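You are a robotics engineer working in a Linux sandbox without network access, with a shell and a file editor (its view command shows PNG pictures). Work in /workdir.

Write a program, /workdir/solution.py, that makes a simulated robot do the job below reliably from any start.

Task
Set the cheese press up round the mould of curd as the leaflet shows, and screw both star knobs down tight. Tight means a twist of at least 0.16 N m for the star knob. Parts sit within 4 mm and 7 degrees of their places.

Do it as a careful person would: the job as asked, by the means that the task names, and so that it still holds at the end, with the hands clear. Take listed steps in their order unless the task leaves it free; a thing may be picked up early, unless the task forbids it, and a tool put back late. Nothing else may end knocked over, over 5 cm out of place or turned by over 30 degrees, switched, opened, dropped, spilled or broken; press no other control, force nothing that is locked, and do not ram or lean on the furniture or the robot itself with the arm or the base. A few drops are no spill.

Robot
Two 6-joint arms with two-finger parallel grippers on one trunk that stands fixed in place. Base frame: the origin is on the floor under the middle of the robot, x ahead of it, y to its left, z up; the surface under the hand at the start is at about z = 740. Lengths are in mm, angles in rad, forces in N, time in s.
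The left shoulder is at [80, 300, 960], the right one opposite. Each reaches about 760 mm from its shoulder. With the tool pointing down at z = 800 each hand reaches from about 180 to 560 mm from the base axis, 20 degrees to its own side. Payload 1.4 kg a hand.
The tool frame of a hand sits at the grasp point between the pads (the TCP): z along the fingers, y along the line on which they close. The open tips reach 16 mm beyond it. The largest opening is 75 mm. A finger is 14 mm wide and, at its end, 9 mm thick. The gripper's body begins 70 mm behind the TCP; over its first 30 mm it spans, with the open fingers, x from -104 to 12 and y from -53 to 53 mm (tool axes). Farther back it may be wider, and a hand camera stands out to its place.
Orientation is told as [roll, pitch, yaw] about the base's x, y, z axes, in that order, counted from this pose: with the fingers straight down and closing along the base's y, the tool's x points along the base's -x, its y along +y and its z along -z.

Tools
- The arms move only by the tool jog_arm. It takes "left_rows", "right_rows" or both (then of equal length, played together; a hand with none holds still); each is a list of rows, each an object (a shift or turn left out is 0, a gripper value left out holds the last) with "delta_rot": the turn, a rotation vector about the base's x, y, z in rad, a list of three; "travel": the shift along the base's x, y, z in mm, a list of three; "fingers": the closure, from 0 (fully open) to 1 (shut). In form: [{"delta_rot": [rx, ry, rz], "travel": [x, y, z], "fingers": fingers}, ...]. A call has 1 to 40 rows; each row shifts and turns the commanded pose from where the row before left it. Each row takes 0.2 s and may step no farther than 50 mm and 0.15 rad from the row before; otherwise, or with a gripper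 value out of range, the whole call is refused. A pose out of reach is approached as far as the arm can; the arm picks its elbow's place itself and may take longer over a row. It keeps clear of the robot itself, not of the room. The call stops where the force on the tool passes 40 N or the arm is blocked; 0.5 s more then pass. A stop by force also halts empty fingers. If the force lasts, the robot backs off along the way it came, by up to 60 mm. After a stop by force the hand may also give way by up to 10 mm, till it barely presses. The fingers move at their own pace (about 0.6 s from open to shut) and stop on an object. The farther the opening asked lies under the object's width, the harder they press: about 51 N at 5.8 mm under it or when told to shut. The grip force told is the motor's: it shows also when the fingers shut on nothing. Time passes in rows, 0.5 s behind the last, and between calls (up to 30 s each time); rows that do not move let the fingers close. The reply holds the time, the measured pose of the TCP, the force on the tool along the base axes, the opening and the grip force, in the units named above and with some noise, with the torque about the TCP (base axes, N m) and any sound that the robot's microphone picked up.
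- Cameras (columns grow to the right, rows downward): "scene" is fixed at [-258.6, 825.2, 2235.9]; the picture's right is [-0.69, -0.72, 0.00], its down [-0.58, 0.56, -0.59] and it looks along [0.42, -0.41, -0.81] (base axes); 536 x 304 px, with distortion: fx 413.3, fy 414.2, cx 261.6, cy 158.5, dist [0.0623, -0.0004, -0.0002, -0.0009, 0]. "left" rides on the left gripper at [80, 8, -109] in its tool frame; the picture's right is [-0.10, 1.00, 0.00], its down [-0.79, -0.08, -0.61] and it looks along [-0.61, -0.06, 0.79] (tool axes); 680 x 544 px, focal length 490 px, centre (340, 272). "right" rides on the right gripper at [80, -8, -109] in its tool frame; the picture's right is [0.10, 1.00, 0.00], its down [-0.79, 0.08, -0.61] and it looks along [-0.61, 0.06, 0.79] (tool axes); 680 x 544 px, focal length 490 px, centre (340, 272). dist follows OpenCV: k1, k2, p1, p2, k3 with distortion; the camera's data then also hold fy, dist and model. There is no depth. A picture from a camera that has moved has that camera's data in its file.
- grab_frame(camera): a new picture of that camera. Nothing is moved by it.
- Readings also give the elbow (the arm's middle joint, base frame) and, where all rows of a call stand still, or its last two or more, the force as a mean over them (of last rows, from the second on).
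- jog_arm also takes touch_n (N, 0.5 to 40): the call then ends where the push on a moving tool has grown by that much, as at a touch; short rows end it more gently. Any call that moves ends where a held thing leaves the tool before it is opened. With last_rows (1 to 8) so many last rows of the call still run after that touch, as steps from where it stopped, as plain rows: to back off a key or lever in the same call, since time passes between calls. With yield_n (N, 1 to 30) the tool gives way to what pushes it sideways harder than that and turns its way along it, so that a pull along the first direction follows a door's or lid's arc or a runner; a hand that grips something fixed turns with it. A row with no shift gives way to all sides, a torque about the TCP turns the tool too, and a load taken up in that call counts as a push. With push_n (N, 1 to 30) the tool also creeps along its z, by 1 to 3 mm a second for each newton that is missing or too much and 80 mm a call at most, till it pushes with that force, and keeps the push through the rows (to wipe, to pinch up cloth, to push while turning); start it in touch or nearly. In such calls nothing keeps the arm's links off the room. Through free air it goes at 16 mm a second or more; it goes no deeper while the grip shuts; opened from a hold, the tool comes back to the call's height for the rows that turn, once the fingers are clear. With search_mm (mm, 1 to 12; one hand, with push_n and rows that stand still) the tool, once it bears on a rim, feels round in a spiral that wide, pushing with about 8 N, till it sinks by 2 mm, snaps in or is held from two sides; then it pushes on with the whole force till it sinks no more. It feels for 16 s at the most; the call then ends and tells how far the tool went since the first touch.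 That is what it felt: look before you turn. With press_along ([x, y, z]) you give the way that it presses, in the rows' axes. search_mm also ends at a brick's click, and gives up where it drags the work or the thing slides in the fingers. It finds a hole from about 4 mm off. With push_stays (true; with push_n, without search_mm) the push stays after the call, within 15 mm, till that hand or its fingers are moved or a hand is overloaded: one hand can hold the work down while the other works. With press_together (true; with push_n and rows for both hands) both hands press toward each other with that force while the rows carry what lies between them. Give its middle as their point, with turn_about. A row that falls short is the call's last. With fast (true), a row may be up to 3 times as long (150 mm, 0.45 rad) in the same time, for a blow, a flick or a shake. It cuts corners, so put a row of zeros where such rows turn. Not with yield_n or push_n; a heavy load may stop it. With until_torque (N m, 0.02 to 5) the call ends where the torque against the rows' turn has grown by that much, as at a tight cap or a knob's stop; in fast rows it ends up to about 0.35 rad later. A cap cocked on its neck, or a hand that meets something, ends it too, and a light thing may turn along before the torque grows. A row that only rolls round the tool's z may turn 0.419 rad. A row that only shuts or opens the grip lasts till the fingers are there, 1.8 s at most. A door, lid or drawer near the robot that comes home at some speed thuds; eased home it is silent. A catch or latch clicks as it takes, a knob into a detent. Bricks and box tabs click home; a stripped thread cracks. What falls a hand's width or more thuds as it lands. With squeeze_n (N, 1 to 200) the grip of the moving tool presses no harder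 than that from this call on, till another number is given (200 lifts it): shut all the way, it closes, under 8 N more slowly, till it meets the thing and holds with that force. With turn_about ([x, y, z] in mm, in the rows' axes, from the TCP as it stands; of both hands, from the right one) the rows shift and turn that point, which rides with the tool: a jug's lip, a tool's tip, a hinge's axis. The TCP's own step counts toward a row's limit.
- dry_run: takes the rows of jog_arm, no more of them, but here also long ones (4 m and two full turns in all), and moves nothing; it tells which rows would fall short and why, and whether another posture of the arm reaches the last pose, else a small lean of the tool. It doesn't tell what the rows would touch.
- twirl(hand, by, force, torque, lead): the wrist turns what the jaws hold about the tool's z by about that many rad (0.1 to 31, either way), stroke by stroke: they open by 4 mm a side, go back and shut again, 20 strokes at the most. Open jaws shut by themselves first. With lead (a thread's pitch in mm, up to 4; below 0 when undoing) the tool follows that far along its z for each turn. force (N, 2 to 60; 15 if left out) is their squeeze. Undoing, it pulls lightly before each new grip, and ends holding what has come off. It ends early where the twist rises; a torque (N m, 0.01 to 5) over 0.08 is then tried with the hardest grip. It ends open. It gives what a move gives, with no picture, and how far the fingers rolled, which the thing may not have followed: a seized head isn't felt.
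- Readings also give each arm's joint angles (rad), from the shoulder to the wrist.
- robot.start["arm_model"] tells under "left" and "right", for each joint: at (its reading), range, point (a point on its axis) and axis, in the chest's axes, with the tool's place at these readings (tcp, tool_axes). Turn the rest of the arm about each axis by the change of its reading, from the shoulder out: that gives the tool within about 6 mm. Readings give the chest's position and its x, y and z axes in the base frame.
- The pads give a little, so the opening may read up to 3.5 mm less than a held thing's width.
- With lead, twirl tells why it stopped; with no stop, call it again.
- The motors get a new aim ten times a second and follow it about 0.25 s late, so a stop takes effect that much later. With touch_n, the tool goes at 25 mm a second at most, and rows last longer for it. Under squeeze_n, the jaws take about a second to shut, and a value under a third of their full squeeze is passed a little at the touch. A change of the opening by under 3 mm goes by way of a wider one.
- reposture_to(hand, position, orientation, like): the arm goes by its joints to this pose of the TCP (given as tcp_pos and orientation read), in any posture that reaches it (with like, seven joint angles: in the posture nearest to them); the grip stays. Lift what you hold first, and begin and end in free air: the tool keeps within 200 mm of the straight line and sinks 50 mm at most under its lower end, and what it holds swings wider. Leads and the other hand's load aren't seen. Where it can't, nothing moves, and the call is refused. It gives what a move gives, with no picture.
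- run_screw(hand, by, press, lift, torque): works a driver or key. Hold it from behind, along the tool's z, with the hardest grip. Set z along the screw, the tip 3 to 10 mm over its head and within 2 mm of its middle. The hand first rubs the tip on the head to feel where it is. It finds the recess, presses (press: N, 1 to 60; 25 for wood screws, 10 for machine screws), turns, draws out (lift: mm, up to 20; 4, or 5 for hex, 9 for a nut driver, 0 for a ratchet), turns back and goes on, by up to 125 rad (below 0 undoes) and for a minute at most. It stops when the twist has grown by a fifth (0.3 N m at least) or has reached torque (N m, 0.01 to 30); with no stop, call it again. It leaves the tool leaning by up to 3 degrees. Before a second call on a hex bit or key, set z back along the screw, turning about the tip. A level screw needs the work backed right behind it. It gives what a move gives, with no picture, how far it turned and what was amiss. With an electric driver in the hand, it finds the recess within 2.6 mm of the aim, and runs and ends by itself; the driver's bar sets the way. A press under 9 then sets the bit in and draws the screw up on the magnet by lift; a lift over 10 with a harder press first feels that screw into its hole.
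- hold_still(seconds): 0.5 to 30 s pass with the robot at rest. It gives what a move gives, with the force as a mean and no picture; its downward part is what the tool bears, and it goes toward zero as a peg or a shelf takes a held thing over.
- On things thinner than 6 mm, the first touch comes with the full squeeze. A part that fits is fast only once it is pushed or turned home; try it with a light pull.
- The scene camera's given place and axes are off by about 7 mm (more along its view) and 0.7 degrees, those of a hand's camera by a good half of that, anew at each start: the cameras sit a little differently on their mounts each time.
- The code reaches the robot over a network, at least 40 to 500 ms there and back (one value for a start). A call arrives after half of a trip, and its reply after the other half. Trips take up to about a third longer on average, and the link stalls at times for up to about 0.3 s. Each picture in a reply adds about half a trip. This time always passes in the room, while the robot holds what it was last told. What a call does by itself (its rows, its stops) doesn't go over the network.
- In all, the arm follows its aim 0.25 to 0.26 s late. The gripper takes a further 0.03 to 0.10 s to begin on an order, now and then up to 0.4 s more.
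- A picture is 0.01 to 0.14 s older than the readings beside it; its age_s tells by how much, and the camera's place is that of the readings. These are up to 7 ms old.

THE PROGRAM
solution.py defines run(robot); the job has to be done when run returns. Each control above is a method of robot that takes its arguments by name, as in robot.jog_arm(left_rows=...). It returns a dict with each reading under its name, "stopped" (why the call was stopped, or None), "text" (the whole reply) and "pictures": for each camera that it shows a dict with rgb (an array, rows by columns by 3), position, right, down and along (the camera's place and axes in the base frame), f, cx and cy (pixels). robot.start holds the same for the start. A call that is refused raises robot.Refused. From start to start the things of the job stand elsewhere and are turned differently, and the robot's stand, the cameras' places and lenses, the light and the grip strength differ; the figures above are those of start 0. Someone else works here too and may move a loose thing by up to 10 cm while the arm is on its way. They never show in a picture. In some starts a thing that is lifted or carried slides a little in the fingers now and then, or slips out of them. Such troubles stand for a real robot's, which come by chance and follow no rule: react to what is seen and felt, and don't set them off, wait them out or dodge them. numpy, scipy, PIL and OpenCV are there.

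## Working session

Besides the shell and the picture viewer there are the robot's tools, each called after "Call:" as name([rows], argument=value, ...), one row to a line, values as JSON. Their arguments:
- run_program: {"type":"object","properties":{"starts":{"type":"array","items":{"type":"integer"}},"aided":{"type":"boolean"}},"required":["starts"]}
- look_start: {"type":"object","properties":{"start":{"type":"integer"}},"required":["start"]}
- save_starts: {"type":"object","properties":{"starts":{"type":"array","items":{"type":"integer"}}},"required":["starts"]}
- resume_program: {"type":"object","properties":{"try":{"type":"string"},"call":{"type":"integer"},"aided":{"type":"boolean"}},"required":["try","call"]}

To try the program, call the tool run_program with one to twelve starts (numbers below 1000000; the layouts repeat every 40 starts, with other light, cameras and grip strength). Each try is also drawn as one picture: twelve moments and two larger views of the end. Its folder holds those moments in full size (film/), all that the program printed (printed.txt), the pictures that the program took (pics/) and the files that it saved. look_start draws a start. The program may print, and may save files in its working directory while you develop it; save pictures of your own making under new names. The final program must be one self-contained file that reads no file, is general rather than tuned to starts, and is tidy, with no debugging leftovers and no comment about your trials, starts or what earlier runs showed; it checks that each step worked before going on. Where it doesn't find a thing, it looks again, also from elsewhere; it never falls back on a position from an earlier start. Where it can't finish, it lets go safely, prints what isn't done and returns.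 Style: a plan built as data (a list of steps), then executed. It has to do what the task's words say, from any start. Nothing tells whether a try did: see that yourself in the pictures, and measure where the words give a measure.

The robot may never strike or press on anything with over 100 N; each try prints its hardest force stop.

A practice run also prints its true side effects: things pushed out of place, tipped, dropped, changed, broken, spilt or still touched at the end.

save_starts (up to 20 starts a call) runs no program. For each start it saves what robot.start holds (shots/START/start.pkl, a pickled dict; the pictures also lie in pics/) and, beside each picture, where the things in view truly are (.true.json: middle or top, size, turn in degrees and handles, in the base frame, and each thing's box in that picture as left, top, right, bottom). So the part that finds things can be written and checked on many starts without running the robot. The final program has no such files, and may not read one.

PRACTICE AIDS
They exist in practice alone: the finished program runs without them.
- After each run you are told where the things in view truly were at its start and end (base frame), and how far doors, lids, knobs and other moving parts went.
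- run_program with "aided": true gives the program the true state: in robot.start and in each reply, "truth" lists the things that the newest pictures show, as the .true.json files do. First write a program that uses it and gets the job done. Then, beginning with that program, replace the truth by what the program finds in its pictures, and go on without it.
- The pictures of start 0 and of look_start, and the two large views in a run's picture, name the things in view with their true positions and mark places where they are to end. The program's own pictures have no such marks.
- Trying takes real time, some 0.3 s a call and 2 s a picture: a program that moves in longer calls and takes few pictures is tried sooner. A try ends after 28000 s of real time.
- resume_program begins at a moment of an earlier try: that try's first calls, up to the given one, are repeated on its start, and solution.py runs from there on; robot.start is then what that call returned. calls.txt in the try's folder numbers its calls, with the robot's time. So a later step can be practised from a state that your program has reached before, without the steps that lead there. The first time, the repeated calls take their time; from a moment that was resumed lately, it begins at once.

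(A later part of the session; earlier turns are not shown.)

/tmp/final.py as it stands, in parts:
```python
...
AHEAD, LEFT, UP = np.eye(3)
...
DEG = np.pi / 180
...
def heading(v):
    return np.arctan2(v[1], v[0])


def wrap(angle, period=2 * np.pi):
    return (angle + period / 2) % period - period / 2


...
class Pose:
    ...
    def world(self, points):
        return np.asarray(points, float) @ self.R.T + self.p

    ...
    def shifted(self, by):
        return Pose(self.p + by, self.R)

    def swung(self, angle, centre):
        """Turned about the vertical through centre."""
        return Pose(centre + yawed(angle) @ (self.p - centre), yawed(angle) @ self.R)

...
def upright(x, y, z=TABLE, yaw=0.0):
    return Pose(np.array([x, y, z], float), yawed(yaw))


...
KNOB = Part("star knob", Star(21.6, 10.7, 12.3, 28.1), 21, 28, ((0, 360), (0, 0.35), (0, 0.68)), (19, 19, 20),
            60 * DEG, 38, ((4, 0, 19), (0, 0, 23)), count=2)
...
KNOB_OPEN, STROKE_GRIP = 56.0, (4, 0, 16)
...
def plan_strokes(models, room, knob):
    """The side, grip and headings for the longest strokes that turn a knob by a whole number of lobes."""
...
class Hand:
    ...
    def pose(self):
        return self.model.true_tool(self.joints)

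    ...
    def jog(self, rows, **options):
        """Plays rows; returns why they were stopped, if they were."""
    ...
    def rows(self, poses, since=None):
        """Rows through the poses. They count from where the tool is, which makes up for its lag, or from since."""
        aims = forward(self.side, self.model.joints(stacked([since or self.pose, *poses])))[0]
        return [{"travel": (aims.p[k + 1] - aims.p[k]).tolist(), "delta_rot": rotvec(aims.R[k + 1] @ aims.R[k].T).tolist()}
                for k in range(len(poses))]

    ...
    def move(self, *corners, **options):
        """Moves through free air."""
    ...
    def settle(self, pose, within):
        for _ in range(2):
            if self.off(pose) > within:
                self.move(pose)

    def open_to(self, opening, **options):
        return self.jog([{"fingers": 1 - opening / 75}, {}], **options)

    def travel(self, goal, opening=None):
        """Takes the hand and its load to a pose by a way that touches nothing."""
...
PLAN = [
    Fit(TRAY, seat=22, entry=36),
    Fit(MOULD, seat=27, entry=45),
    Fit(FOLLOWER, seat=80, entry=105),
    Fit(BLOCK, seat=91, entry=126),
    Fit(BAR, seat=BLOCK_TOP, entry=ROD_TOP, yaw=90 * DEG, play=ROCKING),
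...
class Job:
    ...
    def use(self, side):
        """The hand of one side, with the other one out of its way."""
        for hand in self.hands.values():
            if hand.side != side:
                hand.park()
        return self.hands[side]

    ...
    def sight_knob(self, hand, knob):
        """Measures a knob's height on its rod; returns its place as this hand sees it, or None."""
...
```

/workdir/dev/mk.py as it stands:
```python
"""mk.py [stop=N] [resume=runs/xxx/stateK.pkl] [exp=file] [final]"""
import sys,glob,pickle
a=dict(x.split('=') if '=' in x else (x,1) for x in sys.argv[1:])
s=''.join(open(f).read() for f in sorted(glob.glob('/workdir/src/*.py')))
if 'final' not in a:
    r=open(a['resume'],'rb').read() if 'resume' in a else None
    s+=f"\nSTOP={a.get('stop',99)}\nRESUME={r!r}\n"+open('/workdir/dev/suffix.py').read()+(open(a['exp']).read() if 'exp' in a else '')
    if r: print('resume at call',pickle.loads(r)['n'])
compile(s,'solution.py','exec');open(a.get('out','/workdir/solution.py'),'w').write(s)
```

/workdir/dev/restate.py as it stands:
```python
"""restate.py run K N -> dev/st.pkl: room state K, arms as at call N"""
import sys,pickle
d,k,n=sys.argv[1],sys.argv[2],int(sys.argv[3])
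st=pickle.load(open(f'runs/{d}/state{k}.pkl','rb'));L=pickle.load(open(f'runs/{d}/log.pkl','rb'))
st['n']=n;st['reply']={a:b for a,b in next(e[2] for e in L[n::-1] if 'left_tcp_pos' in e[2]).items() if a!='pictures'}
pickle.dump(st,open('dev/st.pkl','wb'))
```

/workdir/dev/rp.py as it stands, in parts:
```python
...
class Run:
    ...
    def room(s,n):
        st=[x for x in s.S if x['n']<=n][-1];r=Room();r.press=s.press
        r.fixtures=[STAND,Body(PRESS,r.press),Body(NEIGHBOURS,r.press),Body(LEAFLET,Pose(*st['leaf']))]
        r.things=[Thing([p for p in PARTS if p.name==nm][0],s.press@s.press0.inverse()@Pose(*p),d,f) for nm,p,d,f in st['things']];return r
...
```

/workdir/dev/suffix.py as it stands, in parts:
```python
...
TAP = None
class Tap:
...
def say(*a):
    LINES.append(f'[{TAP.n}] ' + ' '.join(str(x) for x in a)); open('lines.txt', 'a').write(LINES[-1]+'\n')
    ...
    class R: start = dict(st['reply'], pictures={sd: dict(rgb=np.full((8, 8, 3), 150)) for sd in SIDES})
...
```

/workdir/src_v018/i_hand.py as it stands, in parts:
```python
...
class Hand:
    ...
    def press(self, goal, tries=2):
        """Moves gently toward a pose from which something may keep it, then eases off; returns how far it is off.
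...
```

```bash
cd /workdir && cat > dev/x_tight.py <<'E'

def experiment(job):
    for k in (12, 11):
        step=PLAN[k];seat=job.room.press.world([*step.at,step.seat])
        knob=min((t for t in job.room.things if t.part is KNOB),key=lambda t:np.linalg.norm(t.pose.p-seat));knob.pose=upright(*seat,0)
        side,grip,yaws=plan_strokes(job.models,job.room,knob);h=job.use(side)
        h.travel(upright(*knob.pose.p+UP*20,yaws[0])@grip,KNOB_OPEN);place=job.sight_knob(h,knob)
        start=upright(*place,yaws[0])@grip
        for opening in (KNOB_OPEN,0):
            h.move(start.swung(6*DEG,place),start);h.settle(start,1.5);job.sight_knob(h,knob);h.open_to(opening,squeeze_n=30)
            a=start
            for i in range(1,15):
                b=start.swung(-3*i*DEG,place);h.jog(h.rows([b],a)+[{},{},{}]);a=b;d=TAP.last
                say('wind',opening,3*i,'got %.1f'%(wrap(yaws[0]-heading(h.pose.R[:,1])+np.pi/2)/DEG),'T',d[side+'_torque'],'F',d[side+'_wrist_force'],h.opening)
                if d[side+'_torque'][2]>0.7: break
            h.open_to(KNOB_OPEN)
        h.move(start);job.sight_knob(h,knob);h.move(h.pose.shifted(UP*22))
E
python dev/restate.py 030_start207 12 506 && python dev/mk.py resume=dev/st.pkl exp=dev/x_tight.py
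```

```text
resume at call 506
```

Call:
resume_program(try="030_start207", call=506)

```text
start 207: the program ran to its end; ended at 1140 s after 80 calls; force stops 0; side effects: none; picture: runs/031_start207/film.png
truly, at the start (base frame, mm): whey tray middle [443.0, 111.0, 751.0], turned 113.0 degrees; curd mould middle [618.0, 105.0, 779.0], turned 16.0 degrees; press follower middle [504.0, 285.0, 763.0], turned 126.0 degrees; pusher block middle [390.0, 250.0, 761.0], turned 63.0 degrees; pressure bar middle [364.0, -162.0, 749.0], turned -80.0 degrees; press spring middle [504.0, -288.0, 756.0], turned 1.0 degrees; brass collar middle [520.0, -346.0, 748.0], turned -34.0 degrees; press spring middle [452.0, -352.0, 756.0], turned -24.0 degrees; brass collar middle [442.0, -302.0, 748.0], turned -124.0 degrees; star knob middle [453.0, -445.0, 754.0], turned 37.0 degrees; star knob middle [367.0, -351.0, 754.0], turned 39.0 degrees; linen tray middle [338.0, 552.0, 758.0], turned -90.0 degrees; press leaflet middle [694.0, -255.0, 873.0], turned -90.0 degrees; cream spout middle [377.0, -670.0, 757.0], turned 100.0 degrees
truly, at the end (base frame, mm): whey tray middle [503.0, -104.0, 773.0], turned 125.0 degrees; curd mould middle [503.0, -105.0, 806.0], turned -12.0 degrees; press follower middle [504.0, -104.0, 842.0], turned 95.0 degrees; pusher block middle [504.0, -105.0, 852.0], turned 22.0 degrees; pressure bar middle [503.0, -105.0, 882.0], turned -90.0 degrees; press spring middle [503.0, -17.0, 907.0], turned 34.0 degrees; brass collar middle [503.0, -193.0, 931.0], turned -13.0 degrees; press spring middle [502.0, -194.0, 907.0], turned 20.0 degrees; brass collar middle [503.0, -18.0, 931.0], turned -94.0 degrees; star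 knob middle [503.0, -193.0, 954.0], turned -112.0 degrees; star knob middle [503.0, -17.0, 954.0], turned -149.0 degrees; press leaflet middle [694.0, -255.0, 873.0], turned -90.0 degrees; cream spout middle [377.0, -670.0, 757.0], turned 100.0 degrees
calls 586 cpu 17 troubles 0
```

```bash
cd /workdir; ls; grep wind runs/031_start207/lines.txt | head -80
```

```text
dev
pics
runs
shots
solution.py
src
src_v014
src_v018
src_v022
src_v025
src_v026
start0
[513] wind 56.0 3 got 3.0 T [-0.03, 0.03, 0.0] F [0.2, 0.5, 0.8] 55.8
[514] wind 56.0 6 got 6.2 T [-0.02, -0.01, 0.03] F [1.3, -0.4, 0.7] 55.8
[515] wind 56.0 9 got 9.1 T [-0.01, 0.02, -0.02] F [0.1, -0.2, -0.7] 55.8
[516] wind 56.0 12 got 11.9 T [0.05, -0.02, 0.01] F [2.1, -0.5, 0.5] 55.8
[517] wind 56.0 15 got 15.0 T [-0.02, -0.01, 0.04] F [3.2, -1.0, -0.2] 55.8
[518] wind 56.0 18 got 17.9 T [-0.02, 0.01, 0.06] F [2.5, -0.1, -1.2] 55.8
[519] wind 56.0 21 got 20.9 T [0.0, 0.02, -0.02] F [2.9, -0.6, 0.7] 55.8
[520] wind 56.0 24 got 24.1 T [0.0, 0.02, 0.01] F [1.0, 0.2, 0.7] 55.8
[521] wind 56.0 27 got 26.9 T [-0.02, -0.01, 0.01] F [0.7, -0.1, 0.3] 55.8
[522] wind 56.0 30 got 30.2 T [-0.01, 0.01, 0.05] F [1.1, -0.2, 0.3] 55.8
[523] wind 56.0 33 got 32.9 T [0.01, -0.01, 0.04] F [2.0, -0.1, 0.2] 55.8
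[524] wind 56.0 36 got 35.9 T [0.0, -0.03, 0.03] F [0.4, -0.6, -0.4] 55.8
[525] wind 56.0 39 got 39.2 T [0.01, 0.02, 0.02] F [1.1, 0.7, 0.0] 55.8
[526] wind 56.0 42 got 41.8 T [0.06, -0.01, -0.01] F [1.9, -0.9, -0.4] 55.8
[531] wind 0 3 got 2.8 T [-0.01, -0.05, 0.18] F [1.5, -1.0, 0.4] 39.7
[532] wind 0 6 got 5.3 T [0.04, 0.06, 0.23] F [1.9, -1.1, 0.3] 39.8
[533] wind 0 9 got 7.6 T [-0.04, 0.19, 0.58] F [3.3, -1.3, -0.1] 39.8
[534] wind 0 12 got 10.0 T [0.05, 0.23, 0.67] F [3.1, -2.4, 1.2] 39.8
[535] wind 0 15 got 13.3 T [-0.04, 0.25, 0.7] F [4.1, -1.7, -0.1] 40.5
[536] wind 0 18 got 15.8 T [0.01, 0.3, 0.75] F [3.3, -2.8, -0.9] 40.6
[549] wind 56.0 3 got 3.2 T [-0.01, -0.02, 0.0] F [0.8, -2.6, 0.0] 55.3
[550] wind 56.0 6 got 6.1 T [0.01, 0.04, 0.0] F [2.6, -2.4, -0.3] 55.3
[551] wind 56.0 9 got 9.3 T [-0.04, -0.03, 0.01] F [0.9, -2.4, 0.6] 55.3
[552] wind 56.0 12 got 12.4 T [0.0, -0.03, 0.01] F [1.2, -2.7, 0.2] 55.3
[553] wind 56.0 15 got 15.0 T [-0.02, 0.04, -0.01] F [0.3, -1.8, -0.3] 55.3
[554] wind 56.0 18 got 18.1 T [0.0, 0.01, 0.04] F [0.6, -1.9, -0.6] 55.3
[555] wind 56.0 21 got 21.1 T [0.02, -0.02, 0.01] F [-0.3, 0.2, -1.0] 55.3
[556] wind 56.0 24 got 24.3 T [-0.01, 0.01, -0.01] F [1.0, -0.5, -0.2] 55.3
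[557] wind 56.0 27 got 27.2 T [0.04, 0.0, 0.04] F [0.2, -1.8, 0.4] 55.3
[558] wind 56.0 30 got 30.0 T [-0.01, -0.01, 0.0] F [0.5, -0.5, -0.8] 55.3
[559] wind 56.0 33 got 33.3 T [-0.02, 0.02, 0.0] F [0.0, 0.1, 0.0] 55.3
[560] wind 56.0 36 got 36.1 T [0.03, -0.02, 0.02] F [-0.5, -0.9, -0.1] 55.3
[561] wind 56.0 39 got 38.9 T [0.02, 0.01, 0.02] F [1.2, -1.1, 0.1] 55.3
[562] wind 56.0 42 got 41.8 T [0.02, 0.03, 0.03] F [1.2, -1.7, -0.2] 55.3
[569] wind 0 3 got 1.9 T [0.15, 0.05, 0.47] F [1.3, -3.6, 1.6] 39.7
[570] wind 0 6 got 4.4 T [0.04, 0.0, 0.44] F [0.1, -3.4, 1.1] 39.8
[571] wind 0 9 got 7.5 T [0.13, 0.04, 0.46] F [2.0, -4.0, 0.7] 40.3
[572] wind 0 12 got 10.3 T [0.07, -0.02, 0.41] F [1.4, -2.4, -0.3] 40.6
[573] wind 0 15 got 13.2 T [0.07, -0.06, 0.24] F [3.0, -2.8, -0.2] 40.7
[574] wind 0 18 got 16.4 T [0.32, 0.16, 0.44] F [3.4, -4.2, -1.1] 40.7
[575] wind 0 21 got 19.4 T [0.02, 0.01, 0.19] F [2.7, -2.9, -0.2] 40.6
[576] wind 0 24 got 22.4 T [0.06, 0.01, 0.29] F [3.0, -2.6, -0.2] 40.7
[577] wind 0 27 got 25.5 T [0.05, -0.09, 0.27] F [2.3, -2.3, -0.6] 40.4
[578] wind 0 30 got 28.6 T [0.16, 0.04, 0.44] F [3.4, -4.2, 0.9] 40.1
[579] wind 0 33 got 30.9 T [-0.05, 0.04, 0.5] F [1.4, -2.4, 0.3] 39.6
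[580] wind 0 36 got 33.5 T [0.1, 0.17, 0.7] F [2.6, -4.3, 1.3] 40.3
[581] wind 0 39 got 36.9 T [0.06, -0.08, 0.51] F [2.6, -2.3, 0.7] 40.4
[582] wind 0 42 got 39.9 T [0.04, 0.05, 0.48] F [1.0, -2.1, 1.0] 40.7
```

```bash
cd /workdir; wc -l src/*.py; cat dev/mk.py
```

```text
  206 src/a_kin.py
  188 src/b_shapes.py
  116 src/c_parts.py
  190 src/d_vision.py
  115 src/e_calib.py
   78 src/f_find.py
  152 src/g_room.py
  270 src/h_plan.py
  135 src/i_hand.py
  455 src/j_job.py
 1905 total
"""mk.py [stop=N] [resume=runs/xxx/stateK.pkl] [exp=file] [final]"""
import sys,glob,pickle
a=dict(x.split('=') if '=' in x else (x,1) for x in sys.argv[1:])
s=''.join(open(f).read() for f in sorted(glob.glob('/workdir/src/*.py')))
if 'final' not in a:
    r=open(a['resume'],'rb').read() if 'resume' in a else None
    s+=f"\nSTOP={a.get('stop',99)}\nRESUME={r!r}\n"+open('/workdir/dev/suffix.py').read()+(open(a['exp']).read() if 'exp' in a else '')
    if r: print('resume at call',pickle.loads(r)['n'])
compile(s,'solution.py','exec');open(a.get('out','/workdir/solution.py'),'w').write(s)
```

```bash
cd /workdir; cat src/a_kin.py src/b_shapes.py src/c_parts.py
```

```text
"""Sets up the cheese press as its leaflet shows and screws both star knobs tight.

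The hand cameras do all the finding. Each arm is first calibrated on the press itself; every part is then
measured on the table, again in the fingers, and against its place before it is lowered.
Lengths are in mm, angles in rad. A body's origin is the middle of its underside.
"""
from contextlib import suppress
from copy import copy
from dataclasses import dataclass
from functools import lru_cache
from itertools import compress, cycle, islice, product

import cv2
import numpy as np
from scipy.optimize import least_squares
from scipy.sparse.csgraph import dijkstra
from scipy.spatial import ConvexHull
from scipy.spatial.transform import Rotation

TABLE = 740.0
AHEAD, LEFT, UP = np.eye(3)
LEVEL = AHEAD + LEFT  # as a factor, it keeps the level part of a vector
DEG = np.pi / 180
SIDES = {"left": 1, "right": -1}


class Trouble(Exception):
    """A step did not work out."""


# ---------------------------------------------------------------- geometry and kinematics

def unit(v):
    return v / np.linalg.norm(v, axis=-1, keepdims=True)


def dot(a, b):
    return (a * b).sum(-1, keepdims=True)


def turn(rotvec):
    return cv2.Rodrigues(np.asarray(rotvec, float))[0]


def rotvec(R):
    return Rotation.from_matrix(R).as_rotvec()


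def yawed(angle):
    return turn(UP * angle)


def heading(v):
    return np.arctan2(v[1], v[0])


def wrap(angle, period=2 * np.pi):
    return (angle + period / 2) % period - period / 2


def lean(R):
    """The angle between a body's axis and the vertical."""
    return np.arccos(np.clip(R[2, 2], -1, 1))


FINGERS_DOWN = np.diag([-1.0, 1.0, -1.0])


def tool_axes(yaw, tilt, roll=0.0):
    """The tool leaning by tilt from straight down toward the heading yaw, closing level unless rolled."""
    return yawed(yaw) @ turn([0, -tilt, 0]) @ yawed(roll) @ FINGERS_DOWN


@dataclass
class Pose:
    p: np.ndarray
    R: np.ndarray

    def __matmul__(self, other):
        return Pose(self.p + (self.R @ other.p[..., None])[..., 0], self.R @ other.R)

    def inverse(self):
        return Pose(-self.R.T @ self.p, self.R.T)

    def world(self, points):
        return np.asarray(points, float) @ self.R.T + self.p

    def local(self, points):
        return (points - self.p) @ self.R

    def shifted(self, by):
        return Pose(self.p + by, self.R)

    def swung(self, angle, centre):
        """Turned about the vertical through centre."""
        return Pose(centre + yawed(angle) @ (self.p - centre), yawed(angle) @ self.R)

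    def way_to(self, other, step, angle_step):
        """Evenly spaced poses up to the other one."""
        shift, spin = other.p - self.p, rotvec(other.R @ self.R.T)
        n = int(np.ceil(max(np.linalg.norm(shift) / step, np.linalg.norm(spin) / angle_step, 1)))
        return [Pose(self.p + shift * k / n, turn(spin * k / n) @ self.R) for k in range(1, n + 1)]


def upright(x, y, z=TABLE, yaw=0.0):
    return Pose(np.array([x, y, z], float), yawed(yaw))


def spun(pose, angle):
    """Turned about its own axis."""
    return Pose(pose.p, pose.R @ yawed(angle))


def stacked(poses):
    """Many poses as one, for working on all of them at once."""
    return Pose(np.array([pose.p for pose in poses]), np.array([pose.R for pose in poses]))


ORIGIN = upright(0, 0, 0)

UPPER_ARM, FOREARM, ELBOW_ZERO, WRIST = 264.0, 252.24, 0.2401, 74.0
TOOL_SIDE, TOOL_LENGTH = 44.0, 166.3
JOINT_LOW = np.array([-2.4, -1.3, 0.68, -1.45, 0.25, -1.95])
JOINT_HIGH = np.array([2.4, 1.9, 2.85, 1.45, 2.89, 1.95])
STRETCHED_LOW = JOINT_LOW - [0, 0, 0.17, 0, 0, 0]  # with the elbow as straight as the arm will make it
HOME_JOINTS = np.array([0, 0.473, 1.623, 1.049, np.pi / 2, 0])
SAG = np.array([0, 1.0e-3, 1.2e-3, 5e-3, 15e-3, 0])  # rad per N m of gravity torque


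def arm_base(side):
    return np.array([60.0, 300.0 * SIDES[side], 960.0])


def forward(side, q):
    """The tool's pose, and the places of the elbow and both wrist joints."""
    s, q = SIDES[side], q.T[..., None]
    out, across = np.cos(q[0]) * AHEAD - s * np.sin(q[0]) * LEFT, s * np.sin(q[0]) * AHEAD + np.cos(q[0]) * LEFT
    fore, tilt = q[1] + q[2] - ELBOW_ZERO, np.pi - q[1] - q[2] - q[3]
    swing, roll = s * (q[4] - np.pi / 2), -s * q[5]
    down, back = np.sin(tilt) * out - np.cos(tilt) * UP, -np.cos(tilt) * out - np.sin(tilt) * UP
    elbow = arm_base(side) + 20 * out + UPPER_ARM * (np.sin(q[1]) * out + np.cos(q[1]) * UP)
    wrist = elbow + FOREARM * (np.sin(fore) * out + np.cos(fore) * UP)
    knuckle = wrist + WRIST * down
    z, sideways = np.cos(swing) * down + np.sin(swing) * across, np.cos(swing) * across - np.sin(swing) * down
    x, y = np.cos(roll) * back + np.sin(roll) * sideways, np.cos(roll) * sideways - np.sin(roll) * back
    return Pose(knuckle + TOOL_LENGTH * z + TOOL_SIDE * x, np.stack([x, y, z], -1)), np.array([elbow, wrist, knuckle])


def joints_for(side, tool):
    """The joint angles for a tool pose; beyond the arm's length, those of the stretched arm."""
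    s, (x, y, z) = SIDES[side], (tool.R[..., k] for k in range(3))
    knuckle = tool.p - TOOL_LENGTH * z - TOOL_SIDE * x - arm_base(side)
    azimuth = np.arctan2(dot(knuckle, LEFT), dot(knuckle, AHEAD))
    out, across = np.cos(azimuth) * AHEAD + np.sin(azimuth) * LEFT, np.cos(azimuth) * LEFT - np.sin(azimuth) * AHEAD
    tilt, swing = np.arctan2(dot(z, out), -dot(z, UP)), np.arcsin(dot(z, across).clip(-1, 1))
    a, b = dot(knuckle, out) - 20 - WRIST * np.sin(tilt), dot(knuckle, UP) + WRIST * np.cos(tilt)
    bend = np.arccos(((a * a + b * b - UPPER_ARM ** 2 - FOREARM ** 2) / (2 * UPPER_ARM * FOREARM)).clip(-1, 1))
    shoulder = np.arctan2(a, b) - np.arctan2(FOREARM * np.sin(bend), UPPER_ARM + FOREARM * np.cos(bend))
    elbow, back = bend + ELBOW_ZERO, -np.cos(tilt) * out - np.sin(tilt) * UP
    return np.concatenate([-s * azimuth, shoulder, elbow, np.pi - tilt - shoulder - elbow, np.pi / 2 + s * swing,
                           -s * np.arctan2(-dot(back, y), dot(back, x))], -1)


def gravity_torques(q):
    q = q.T
    tilt, swing = np.pi - q[1] - q[2] - q[3], q[4] - np.pi / 2
    wrist = np.sin(tilt) * (0.94 + 0.52 * np.cos(swing))
    elbow, none = wrist + 4.8 * np.sin(q[1] + q[2] - ELBOW_ZERO), 0 * wrist
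    return np.array([none, elbow + 7.8 * np.sin(q[1]), elbow, wrist, -0.52 * np.sin(swing) * np.cos(tilt), none]).T


class ArmModel:
    """Links what an arm reads to where its tool and camera truly are."""

    # The usual size and the spread of: the joints' offsets, the camera's shift and turn, the tool's error in the
    # home posture, the base's lean, and the tool's shift on the wrist
    USUAL = np.r_[np.zeros(12), -1.1, 0, 0.6, 0, -0.0175, 0.5, 0, -1.3]
    SPREAD = np.r_[0.007, 0.006, 0.007, 0.04, 0.03, 0.045, [3.5] * 3, [0.004] * 3, 1, 1, 1.3, 0.0045, 0.0065, [1.1] * 3]

    def __init__(self, side):
        k = -SIDES[side]
        axes = np.array([[0.0976 * k, 0.9952, 0], [-0.7869, 0.0772 * k, -0.6122], [-0.6093, 0.0597 * k, 0.7907]])
        self.side, self.low = side, JOINT_LOW
        self.given_mount = Pose(np.array([80, -7.8 * k, -109.2]), Rotation.from_matrix(axes.T).as_matrix())
        self.set_errors(self.USUAL)

    def set_errors(self, errors):
        self.errors, self.base, self.tip = errors, Pose(np.zeros(3), turn([*errors[15:17], 0])), upright(*errors[17:])
        self.base.p = errors[12:15] + forward(self.side, HOME_JOINTS)[0].p - self.true_tool(HOME_JOINTS).p
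        self.mount = Pose(self.given_mount.p + errors[6:9], turn(errors[9:12]) @ self.given_mount.R)

    def stretched(self):
        model = copy(self)
        model.low = STRETCHED_LOW
        return model

    def true_tool(self, q):
        return self.base @ forward(self.side, q + self.errors[:6] + SAG * gravity_torques(q))[0] @ self.tip

    def true_joints(self, true_tool):
        return joints_for(self.side, self.base.inverse() @ true_tool @ self.tip.inverse())

    def joints(self, true_tool):
        """The joint readings at which the tool truly has this pose."""
        q = self.true_joints(true_tool) - self.errors[:6]
        return q - SAG * gravity_torques(q - SAG * gravity_torques(q))


# ---------------------------------------------------------------- solids and their visible edges

def signed_distance(*excess):
    """The distance to a solid, from how far points lie beyond each of its bounds."""
    excess = np.array(excess)
    return np.minimum(excess.max(0), 0) + np.sqrt((np.maximum(excess, 0) ** 2).sum(0))


def span_between(start, way, low, high):
    """Where rays enter and leave a layer, as fractions of their way."""
    way = np.where(np.abs(way) < 1e-6, 1e-6, way)
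    a, b = (low + 0.2 - start) / way, (high - 0.2 - start) / way
    return np.minimum(a, b), np.maximum(a, b)


def span_in_circle(start, way, radius):
    a, b = (way ** 2).sum(1) + 1e-9, way @ start
    half = np.sqrt(np.maximum(b * b - a * (start @ start - radius ** 2), 0))
    return (-b - half) / a, (-b + half) / a


@dataclass
class Drum:
    """An upright cylinder, or with a bore a tube."""
    radius: float
    low: float
    high: float
    bore: float = 0.0
    at: tuple = (0.0, 0.0)

    @property
    def reach(self):
        return np.hypot(np.hypot(*self.at) + self.radius, self.high)

    def distance(self, points):
        r, z = np.hypot(points[:, 0] - self.at[0], points[:, 1] - self.at[1]), points[:, 2]
        across = np.maximum(r - self.radius, self.bore - r) if self.bore else r - self.radius
        return signed_distance(across, np.maximum(self.low - z, z - self.high))

    def hides(self, eye, points):
        way, start = points - eye, eye[:2] - self.at
        a, b = span_between(eye[2], way[:, 2], self.low, self.high)
        c, d = span_in_circle(start, way[:, :2], self.radius - 0.2)
        enter, leave = np.maximum(np.maximum(a, c), 0), np.minimum(np.minimum(b, d), 1)
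        if not self.bore:
            return enter < leave
        c, d = span_in_circle(start, way[:, :2], self.bore + 0.2)
        return (enter < leave) & ((enter < c) | (leave > d))


class Box:
    def __init__(self, low, high, frame=ORIGIN):
        self.low, self.high, self.frame = np.array(low, float), np.array(high, float), frame
        self.corners = frame.world(list(product(*zip(low, high))))
        self.reach = np.linalg.norm(self.corners, axis=1).max()

    def distance(self, points):
        points = self.frame.local(points)
        return signed_distance(*np.maximum(self.low - points, points - self.high).T)

    def hides(self, eye, points):
        a, b = span_between(self.frame.local(eye), (points - eye) @ self.frame.R, self.low, self.high)
        return np.maximum(a.max(1), 0) < np.minimum(b.min(1), 1)

    def edges(self, spacing=6.0):
        pairs = [[i, i | bit] for i in range(8) for bit in (1, 2, 4) if not i & bit]
        return np.vstack([path(self.corners[pair], spacing) for pair in pairs])


class Hull:
    """The convex solid round some points."""

    def __init__(self, points):
        self.faces, self.reach = ConvexHull(points).equations, np.linalg.norm(points, axis=1).max()

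    def hides(self, eye, points):
        outside, inward = self.faces[:, :3] @ eye + self.faces[:, 3], (eye - points) @ self.faces[:, :3].T
        crossing = outside / np.where(np.abs(inward) < 1e-9, 1e-9, inward)
        return np.where(inward > -1e-9, crossing, 0).max(1) < np.where(inward > -1e-9, 1, crossing).min(1).clip(max=1)


def path(corners, spacing=3.0, weight=1.0):
    """Edge samples along a polyline: rows of point, direction and weight."""
    corners, rows = np.array(corners, float), []
    for a, b in zip(corners, corners[1:]):
        n = int(np.ceil(np.linalg.norm(b - a) / spacing))
        rows.append(np.c_[a + np.outer(np.arange(n) + 0.5, b - a) / n, np.tile([*unit(b - a), weight], (n, 1))])
    return np.vstack(rows)


def ring(radius, z, at=(0, 0), weight=1.0):
    n = int(np.clip(3 * radius, 12, 72))
    a = np.arange(n) * 2 * np.pi / n
    return np.c_[at[0] + radius * np.cos(a), at[1] + radius * np.sin(a), np.full(n, z),
                 -np.sin(a), np.cos(a), np.zeros(n), np.full(n, weight)]


def flanks(drum, eye):
    """Edge samples along the two sides of a drum's silhouette."""
    toward = eye[:2] - drum.at
    half = np.arccos(min(drum.radius / np.linalg.norm(toward), 1))
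    n = int(np.clip((drum.high - drum.low) / 2.5, 3, 36))
    z = np.tile(drum.low + (drum.high - drum.low) * (np.arange(n) + 0.5) / n, 2)
    a = np.repeat(heading(toward) + np.array([-half, half]), n)
    return np.c_[drum.at + drum.radius * np.c_[np.cos(a), np.sin(a)], z, np.tile([0, 0, 1, 1], (2 * n, 1))]


class Shape:
    def __init__(self, solids, marks, rounds=()):
        self.solids, self.marks, self.rounds = solids, np.vstack([np.zeros((0, 7)), *marks]), rounds
        self.reach = max((solid.reach for solid in solids), default=0)

    def edges(self, eye):
        return np.vstack([self.marks] + [flanks(drum, eye) for drum in self.rounds])


class Slender(Shape):
    """A long shape, much foreshortened from close by, whose samples are spread evenly as the eye sees them."""

    def edges(self, eye):
        sight = self.marks[:, :3] - eye
        spans = np.cumsum(np.linalg.norm(np.cross(self.marks[:, 3:6], sight), axis=1) / (sight ** 2).sum(1))
        return self.marks[np.searchsorted(spans, np.linspace(0, spans[-1], 360, endpoint=False))]


class Coil(Shape):
    """A right-handed helix of round wire, of which only the silhouette counts."""

    def __init__(self, radius, wire, low, high, turns):
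        super().__init__([Drum(radius, low + 3.5 * wire, high - 3.5 * wire)], [])
        a = np.linspace(0, 2 * np.pi * turns, int(36 * turns) + 1)
        self.line = np.c_[radius * np.cos(a), radius * np.sin(a), np.linspace(low + wire, high - wire, len(a))]
        self.along, self.wire = unit(np.gradient(self.line, axis=0)), wire

    def edges(self, eye):
        sight = self.line - eye
        aside = self.wire * unit(np.cross(self.along, sight))
        aside, line = np.vstack([aside, -aside]), np.tile(self.line, (2, 1))
        misses = (sight ** 2).sum(1) - (unit(line + 1.5 * aside - eye) @ sight.T) ** 2
        outermost = misses.min(1) > 1.4 * self.wire ** 2
        return np.c_[line + aside, np.tile(self.along, (2, 1)), np.ones(len(line))][outermost]


class Star(Shape):
    """A head with six lobes on a hub."""

    def __init__(self, radius, hub, low, high):
        a = np.arange(37) * 10 * DEG
        self.rim = (radius - 2.4 * (1 - np.cos(6 * a)))[:, None] * np.c_[np.cos(a), np.sin(a)]
        self.low, self.high, hub = low, high, Drum(hub, 0, low)
        lobes = [Drum(4.6, low, high, at=at * (1 - 5 / radius)) for at in self.rim[:-1:6]]
        rims = [path(np.c_[self.rim, np.full(37, z)], 9) for z in (low, high)]
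        super().__init__([hub, Drum(radius - 5, low, high), *lobes], [*rims, ring(hub.radius, 0)], [hub])

    def edges(self, eye):
        bearings = wrap(heading((self.rim - eye[:2]).T) - heading(-eye))
        sides = self.rim[[bearings.argmin(), bearings.argmax()]]
        return np.vstack([super().edges(eye)] + [path([(*at, self.low), (*at, self.high)], 2) for at in sides])


@dataclass
class Body:
    shape: Shape
    pose: Pose

    def distance(self, points):
        points = self.pose.local(points)
        return np.min([solid.distance(points) for solid in self.shape.solids], axis=0)

    def hides(self, eye, points):
        eye, points = self.pose.local(eye), self.pose.local(points)
        return np.any([np.zeros(len(points))] + [solid.hides(eye, points) for solid in self.shape.solids], axis=0)


class Group:
    """Bodies that count as one shape, each with its own weight."""

    def __init__(self, bodies, weights):
        self.solids, self.weights = bodies, weights

    def edges(self, eye):
        rows = []
        for body, weight in zip(self.solids, self.weights):
            own = body.shape.edges(body.pose.local(eye))
            rows.append(np.c_[body.pose.world(own[:, :3]), own[:, 3:6] @ body.pose.R.T, own[:, 6] * weight])
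        return np.vstack(rows)


# ---------------------------------------------------------------- the gripper, the press and its parts

FINGER_BACK = np.array([[6, 2.1, 15.6], [4.6, 7.8, -10.3], [6.1, 18.6, -40.2]])
FINGER_FRONT = np.array([[6, 0, 15.6], [-6.4, 0, 15.5], [-24.1, 0.5, -3.7], [-48, 1.6, -34.7]])


def both_fingers(points, opening):
    return [(np.asarray(points) + [0, opening / 2, 0]) * [1, sign, 1] for sign in (1, -1)]


def finger_shape(opening):
    return Shape([], [path(edge) for line in (FINGER_BACK, FINGER_FRONT) for edge in both_fingers(line, opening)])


def gripper_pieces(side, opening):
    """Convex pieces that together cover what a hand's camera sees of its gripper."""
    tip = [*FINGER_BACK[:2], *FINGER_FRONT[:3]]
    root = [FINGER_BACK[1], FINGER_FRONT[2], (4.6, 0, -10.3), (-56, 1.9, -45), (7, 24, -53), (7, 24, -75), (7, 0, -75)]
    rack = np.array(list(product((8, -30), (opening / 2 - 37, opening / 2 + 24), (-60, -80))))
    return both_fingers(tip, opening) + both_fingers(root, opening) + [rack * [1, SIDES[side], 1]]


PALE_WOOD = ((28, 38), (0.26, 0.55), (0.45, 9))  # hue, saturation, brightness against the table's
BOARD = np.array([69.7, 112, 21.8])
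RODS, ROD_TOP, BLOCK_TOP = [(0, 88), (0, -88)], 212.0, 133.0
PEGS, SCREWS = list(product((47.4, -47.4), repeat=2)), list(product((56, -56), (98, -98)))


def press_shape():
    board = Box(BOARD * [-1, -1, 0.1], BOARD)
    rods = [drum for at in RODS for drum in (Drum(4.9, 27, 160, at=at), Drum(4.6, 160, ROD_TOP, at=at))]
    flanges = [Drum(9, BOARD[2], 27, at=at) for at in RODS]
    pegs = [Drum(3.6, BOARD[2], 34, at=at) for at in PEGS]
    marks = [ring(r, z, at, 0.5) for r, z in ((9, 27), (3.3, ROD_TOP)) for at in RODS]
    marks += [ring(4, BOARD[2], at, 0.5) for at in SCREWS]
    rounds = rods + [Drum(3.6, BOARD[2], 30, at=at) for at in PEGS]
    return Shape([board, *rods, *flanges, *pegs], [board.edges(), *marks], rounds)


PRESS = press_shape()


@dataclass(eq=False)
class Part:
    """A kind of loose part: how it looks and how it is held."""
    name: str
    shape: Shape
    radius: float
    height: float
    colour: tuple  # hue, saturation and brightness ranges
    patch: tuple  # half length, half width and height of the patch that has this colour
    period: float  # the turn after which it looks the same; 0 if it is round
    width: float  # between the pads
    grips: tuple  # where the pads' middle goes, for a tool that heads along the part's x
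    count: int = 1

    @property
    def bulk(self):
        """The shape that the hands keep clear of."""
        return Shape([Drum(self.radius, 0, self.height)], []) if self.radius < 25 else self.shape


def tray_shape():
    wall = Drum(62, 0, 21.6, 58)
    ribs = [Box((45.3, -2, 5), (58, 2, 12.6), upright(0, 0, 0, k * 60 * DEG)) for k in range(6)]
    rings = [ring(62, 21.6), ring(58, 21.6), ring(62, 1.8, weight=0.4), ring(58, 5, weight=0.5)]
    return Shape([wall, Drum(62, 0, 5), *ribs], rings + [rib.edges(5) * [1, 1, 1, 1, 1, 1, 0.4] for rib in ribs], [wall])


def mould_shape():
    wall = Drum(44, 0, 77.5, 40.3)
    rings = [ring(44, 77.5), ring(41.4, 77.5, weight=0.6), ring(44, 1.8), ring(40.3, 51, weight=0.4)]
    return Shape([wall, Drum(44, 0, 51)], rings, [wall])


def follower_shape():
    disc, stem = Drum(38.8, 0, 10.8), Drum(11.7, 10.8, 41.3)
    rings = [ring(38.8, 10.8), ring(38.8, 1.5), ring(11.7, 10.8), ring(7.2, 46)]
    return Shape([disc, stem, Drum(7.2, 10.8, 46)], rings, [disc, stem])


def bar_shape():
    bar = Box((-106, -17.8, 0), (106, 17.8, 17.7))
    return Slender([bar], [bar.edges(2)] + [ring(r, 17.7, at[::-1]) for at in RODS for r in (9.7, 7.8)])


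def sleeve(radius, low, high, bore=0.0):
    drum = Drum(radius, low, high, bore)
    return Shape([drum], [ring(radius, low), ring(radius, high)] + [ring(bore, high)] * bool(bore), [drum])


def leaflet_shape():
    """An A3 sheet on a wedge, in the sheet's own frame, with the large picture of the press from above."""
    frames = [[(0, y0, z0), (0, y1, z0), (0, y1, z1), (0, y0, z1), (0, y0, z0)]
              for y0, y1, z0, z1 in ((-210, 210, 2, 297), (-155, -44, 12, 81))]
    return Shape([Box((0, -210, 0), (180, 210, 297))], [path(frames[0], 12), path(frames[1], 5)])


LEAFLET, LEAFLET_LEAN = leaflet_shape(), Pose(np.zeros(3), turn([0, 27 * DEG, 0]))
DARK_WOOD, YELLOW = ((10, 28), (0.25, 0.7), (0.1, 9)), ((33, 58), (0.5, 1), (0.2, 9))
TRAY = Part("whey tray", tray_shape(), 62, 22, ((213, 236), (0.28, 1), (0.1, 9)), (62, 62, 14), 60 * DEG,
            4, ((-4, 60, 18.5), (-4, -60, 18.5)))
MOULD = Part("mould", mould_shape(), 44, 78, ((24, 56), (0.09, 0.3), (0.4, 9)), (38, 38, 66), 0,
             4, ((-2, 42, 70), (-2, -42, 70), (4, 41, 73), (4, -41, 73)))
FOLLOWER = Part("follower", follower_shape(), 39, 46, YELLOW, (39, 39, 8), 0, 22.5, ((0, 0, 35),))
BLOCK = Part("pusher block", sleeve(25.7, 0.5, 41.5), 26, 42, DARK_WOOD, (26, 26, 21), 0, 52, ((0, 0, 28), (0, 0, 34)))
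BAR = Part("bar", bar_shape(), 108, 18, DARK_WOOD, (106, 18, 14), np.pi,
           36, ((0, 0, 14), (-30, 0, 14), (-55, 0, 14), (-85, 0, 14)))
SPRING = Part("spring", Coil(8.6, 1.65, -0.7, 32.7, 6), 11, 32, ((90, 170), (0.16, 1), (0.1, 9)), (11, 11, 16),
              2 * np.pi, 21, ((0, 0, 21), (-3, 0, 28)), count=2)
COLLAR = Part("collar", sleeve(14.4, 0, 15.8, 6.9), 14.5, 16, YELLOW, (14, 14, 8), 0,
              29, ((0, 0, 14), (-3, 0, 16)), count=2)
KNOB = Part("star knob", Star(21.6, 10.7, 12.3, 28.1), 21, 28, ((0, 360), (0, 0.35), (0, 0.68)), (19, 19, 20),
            60 * DEG, 38, ((4, 0, 19), (0, 0, 23)), count=2)
```

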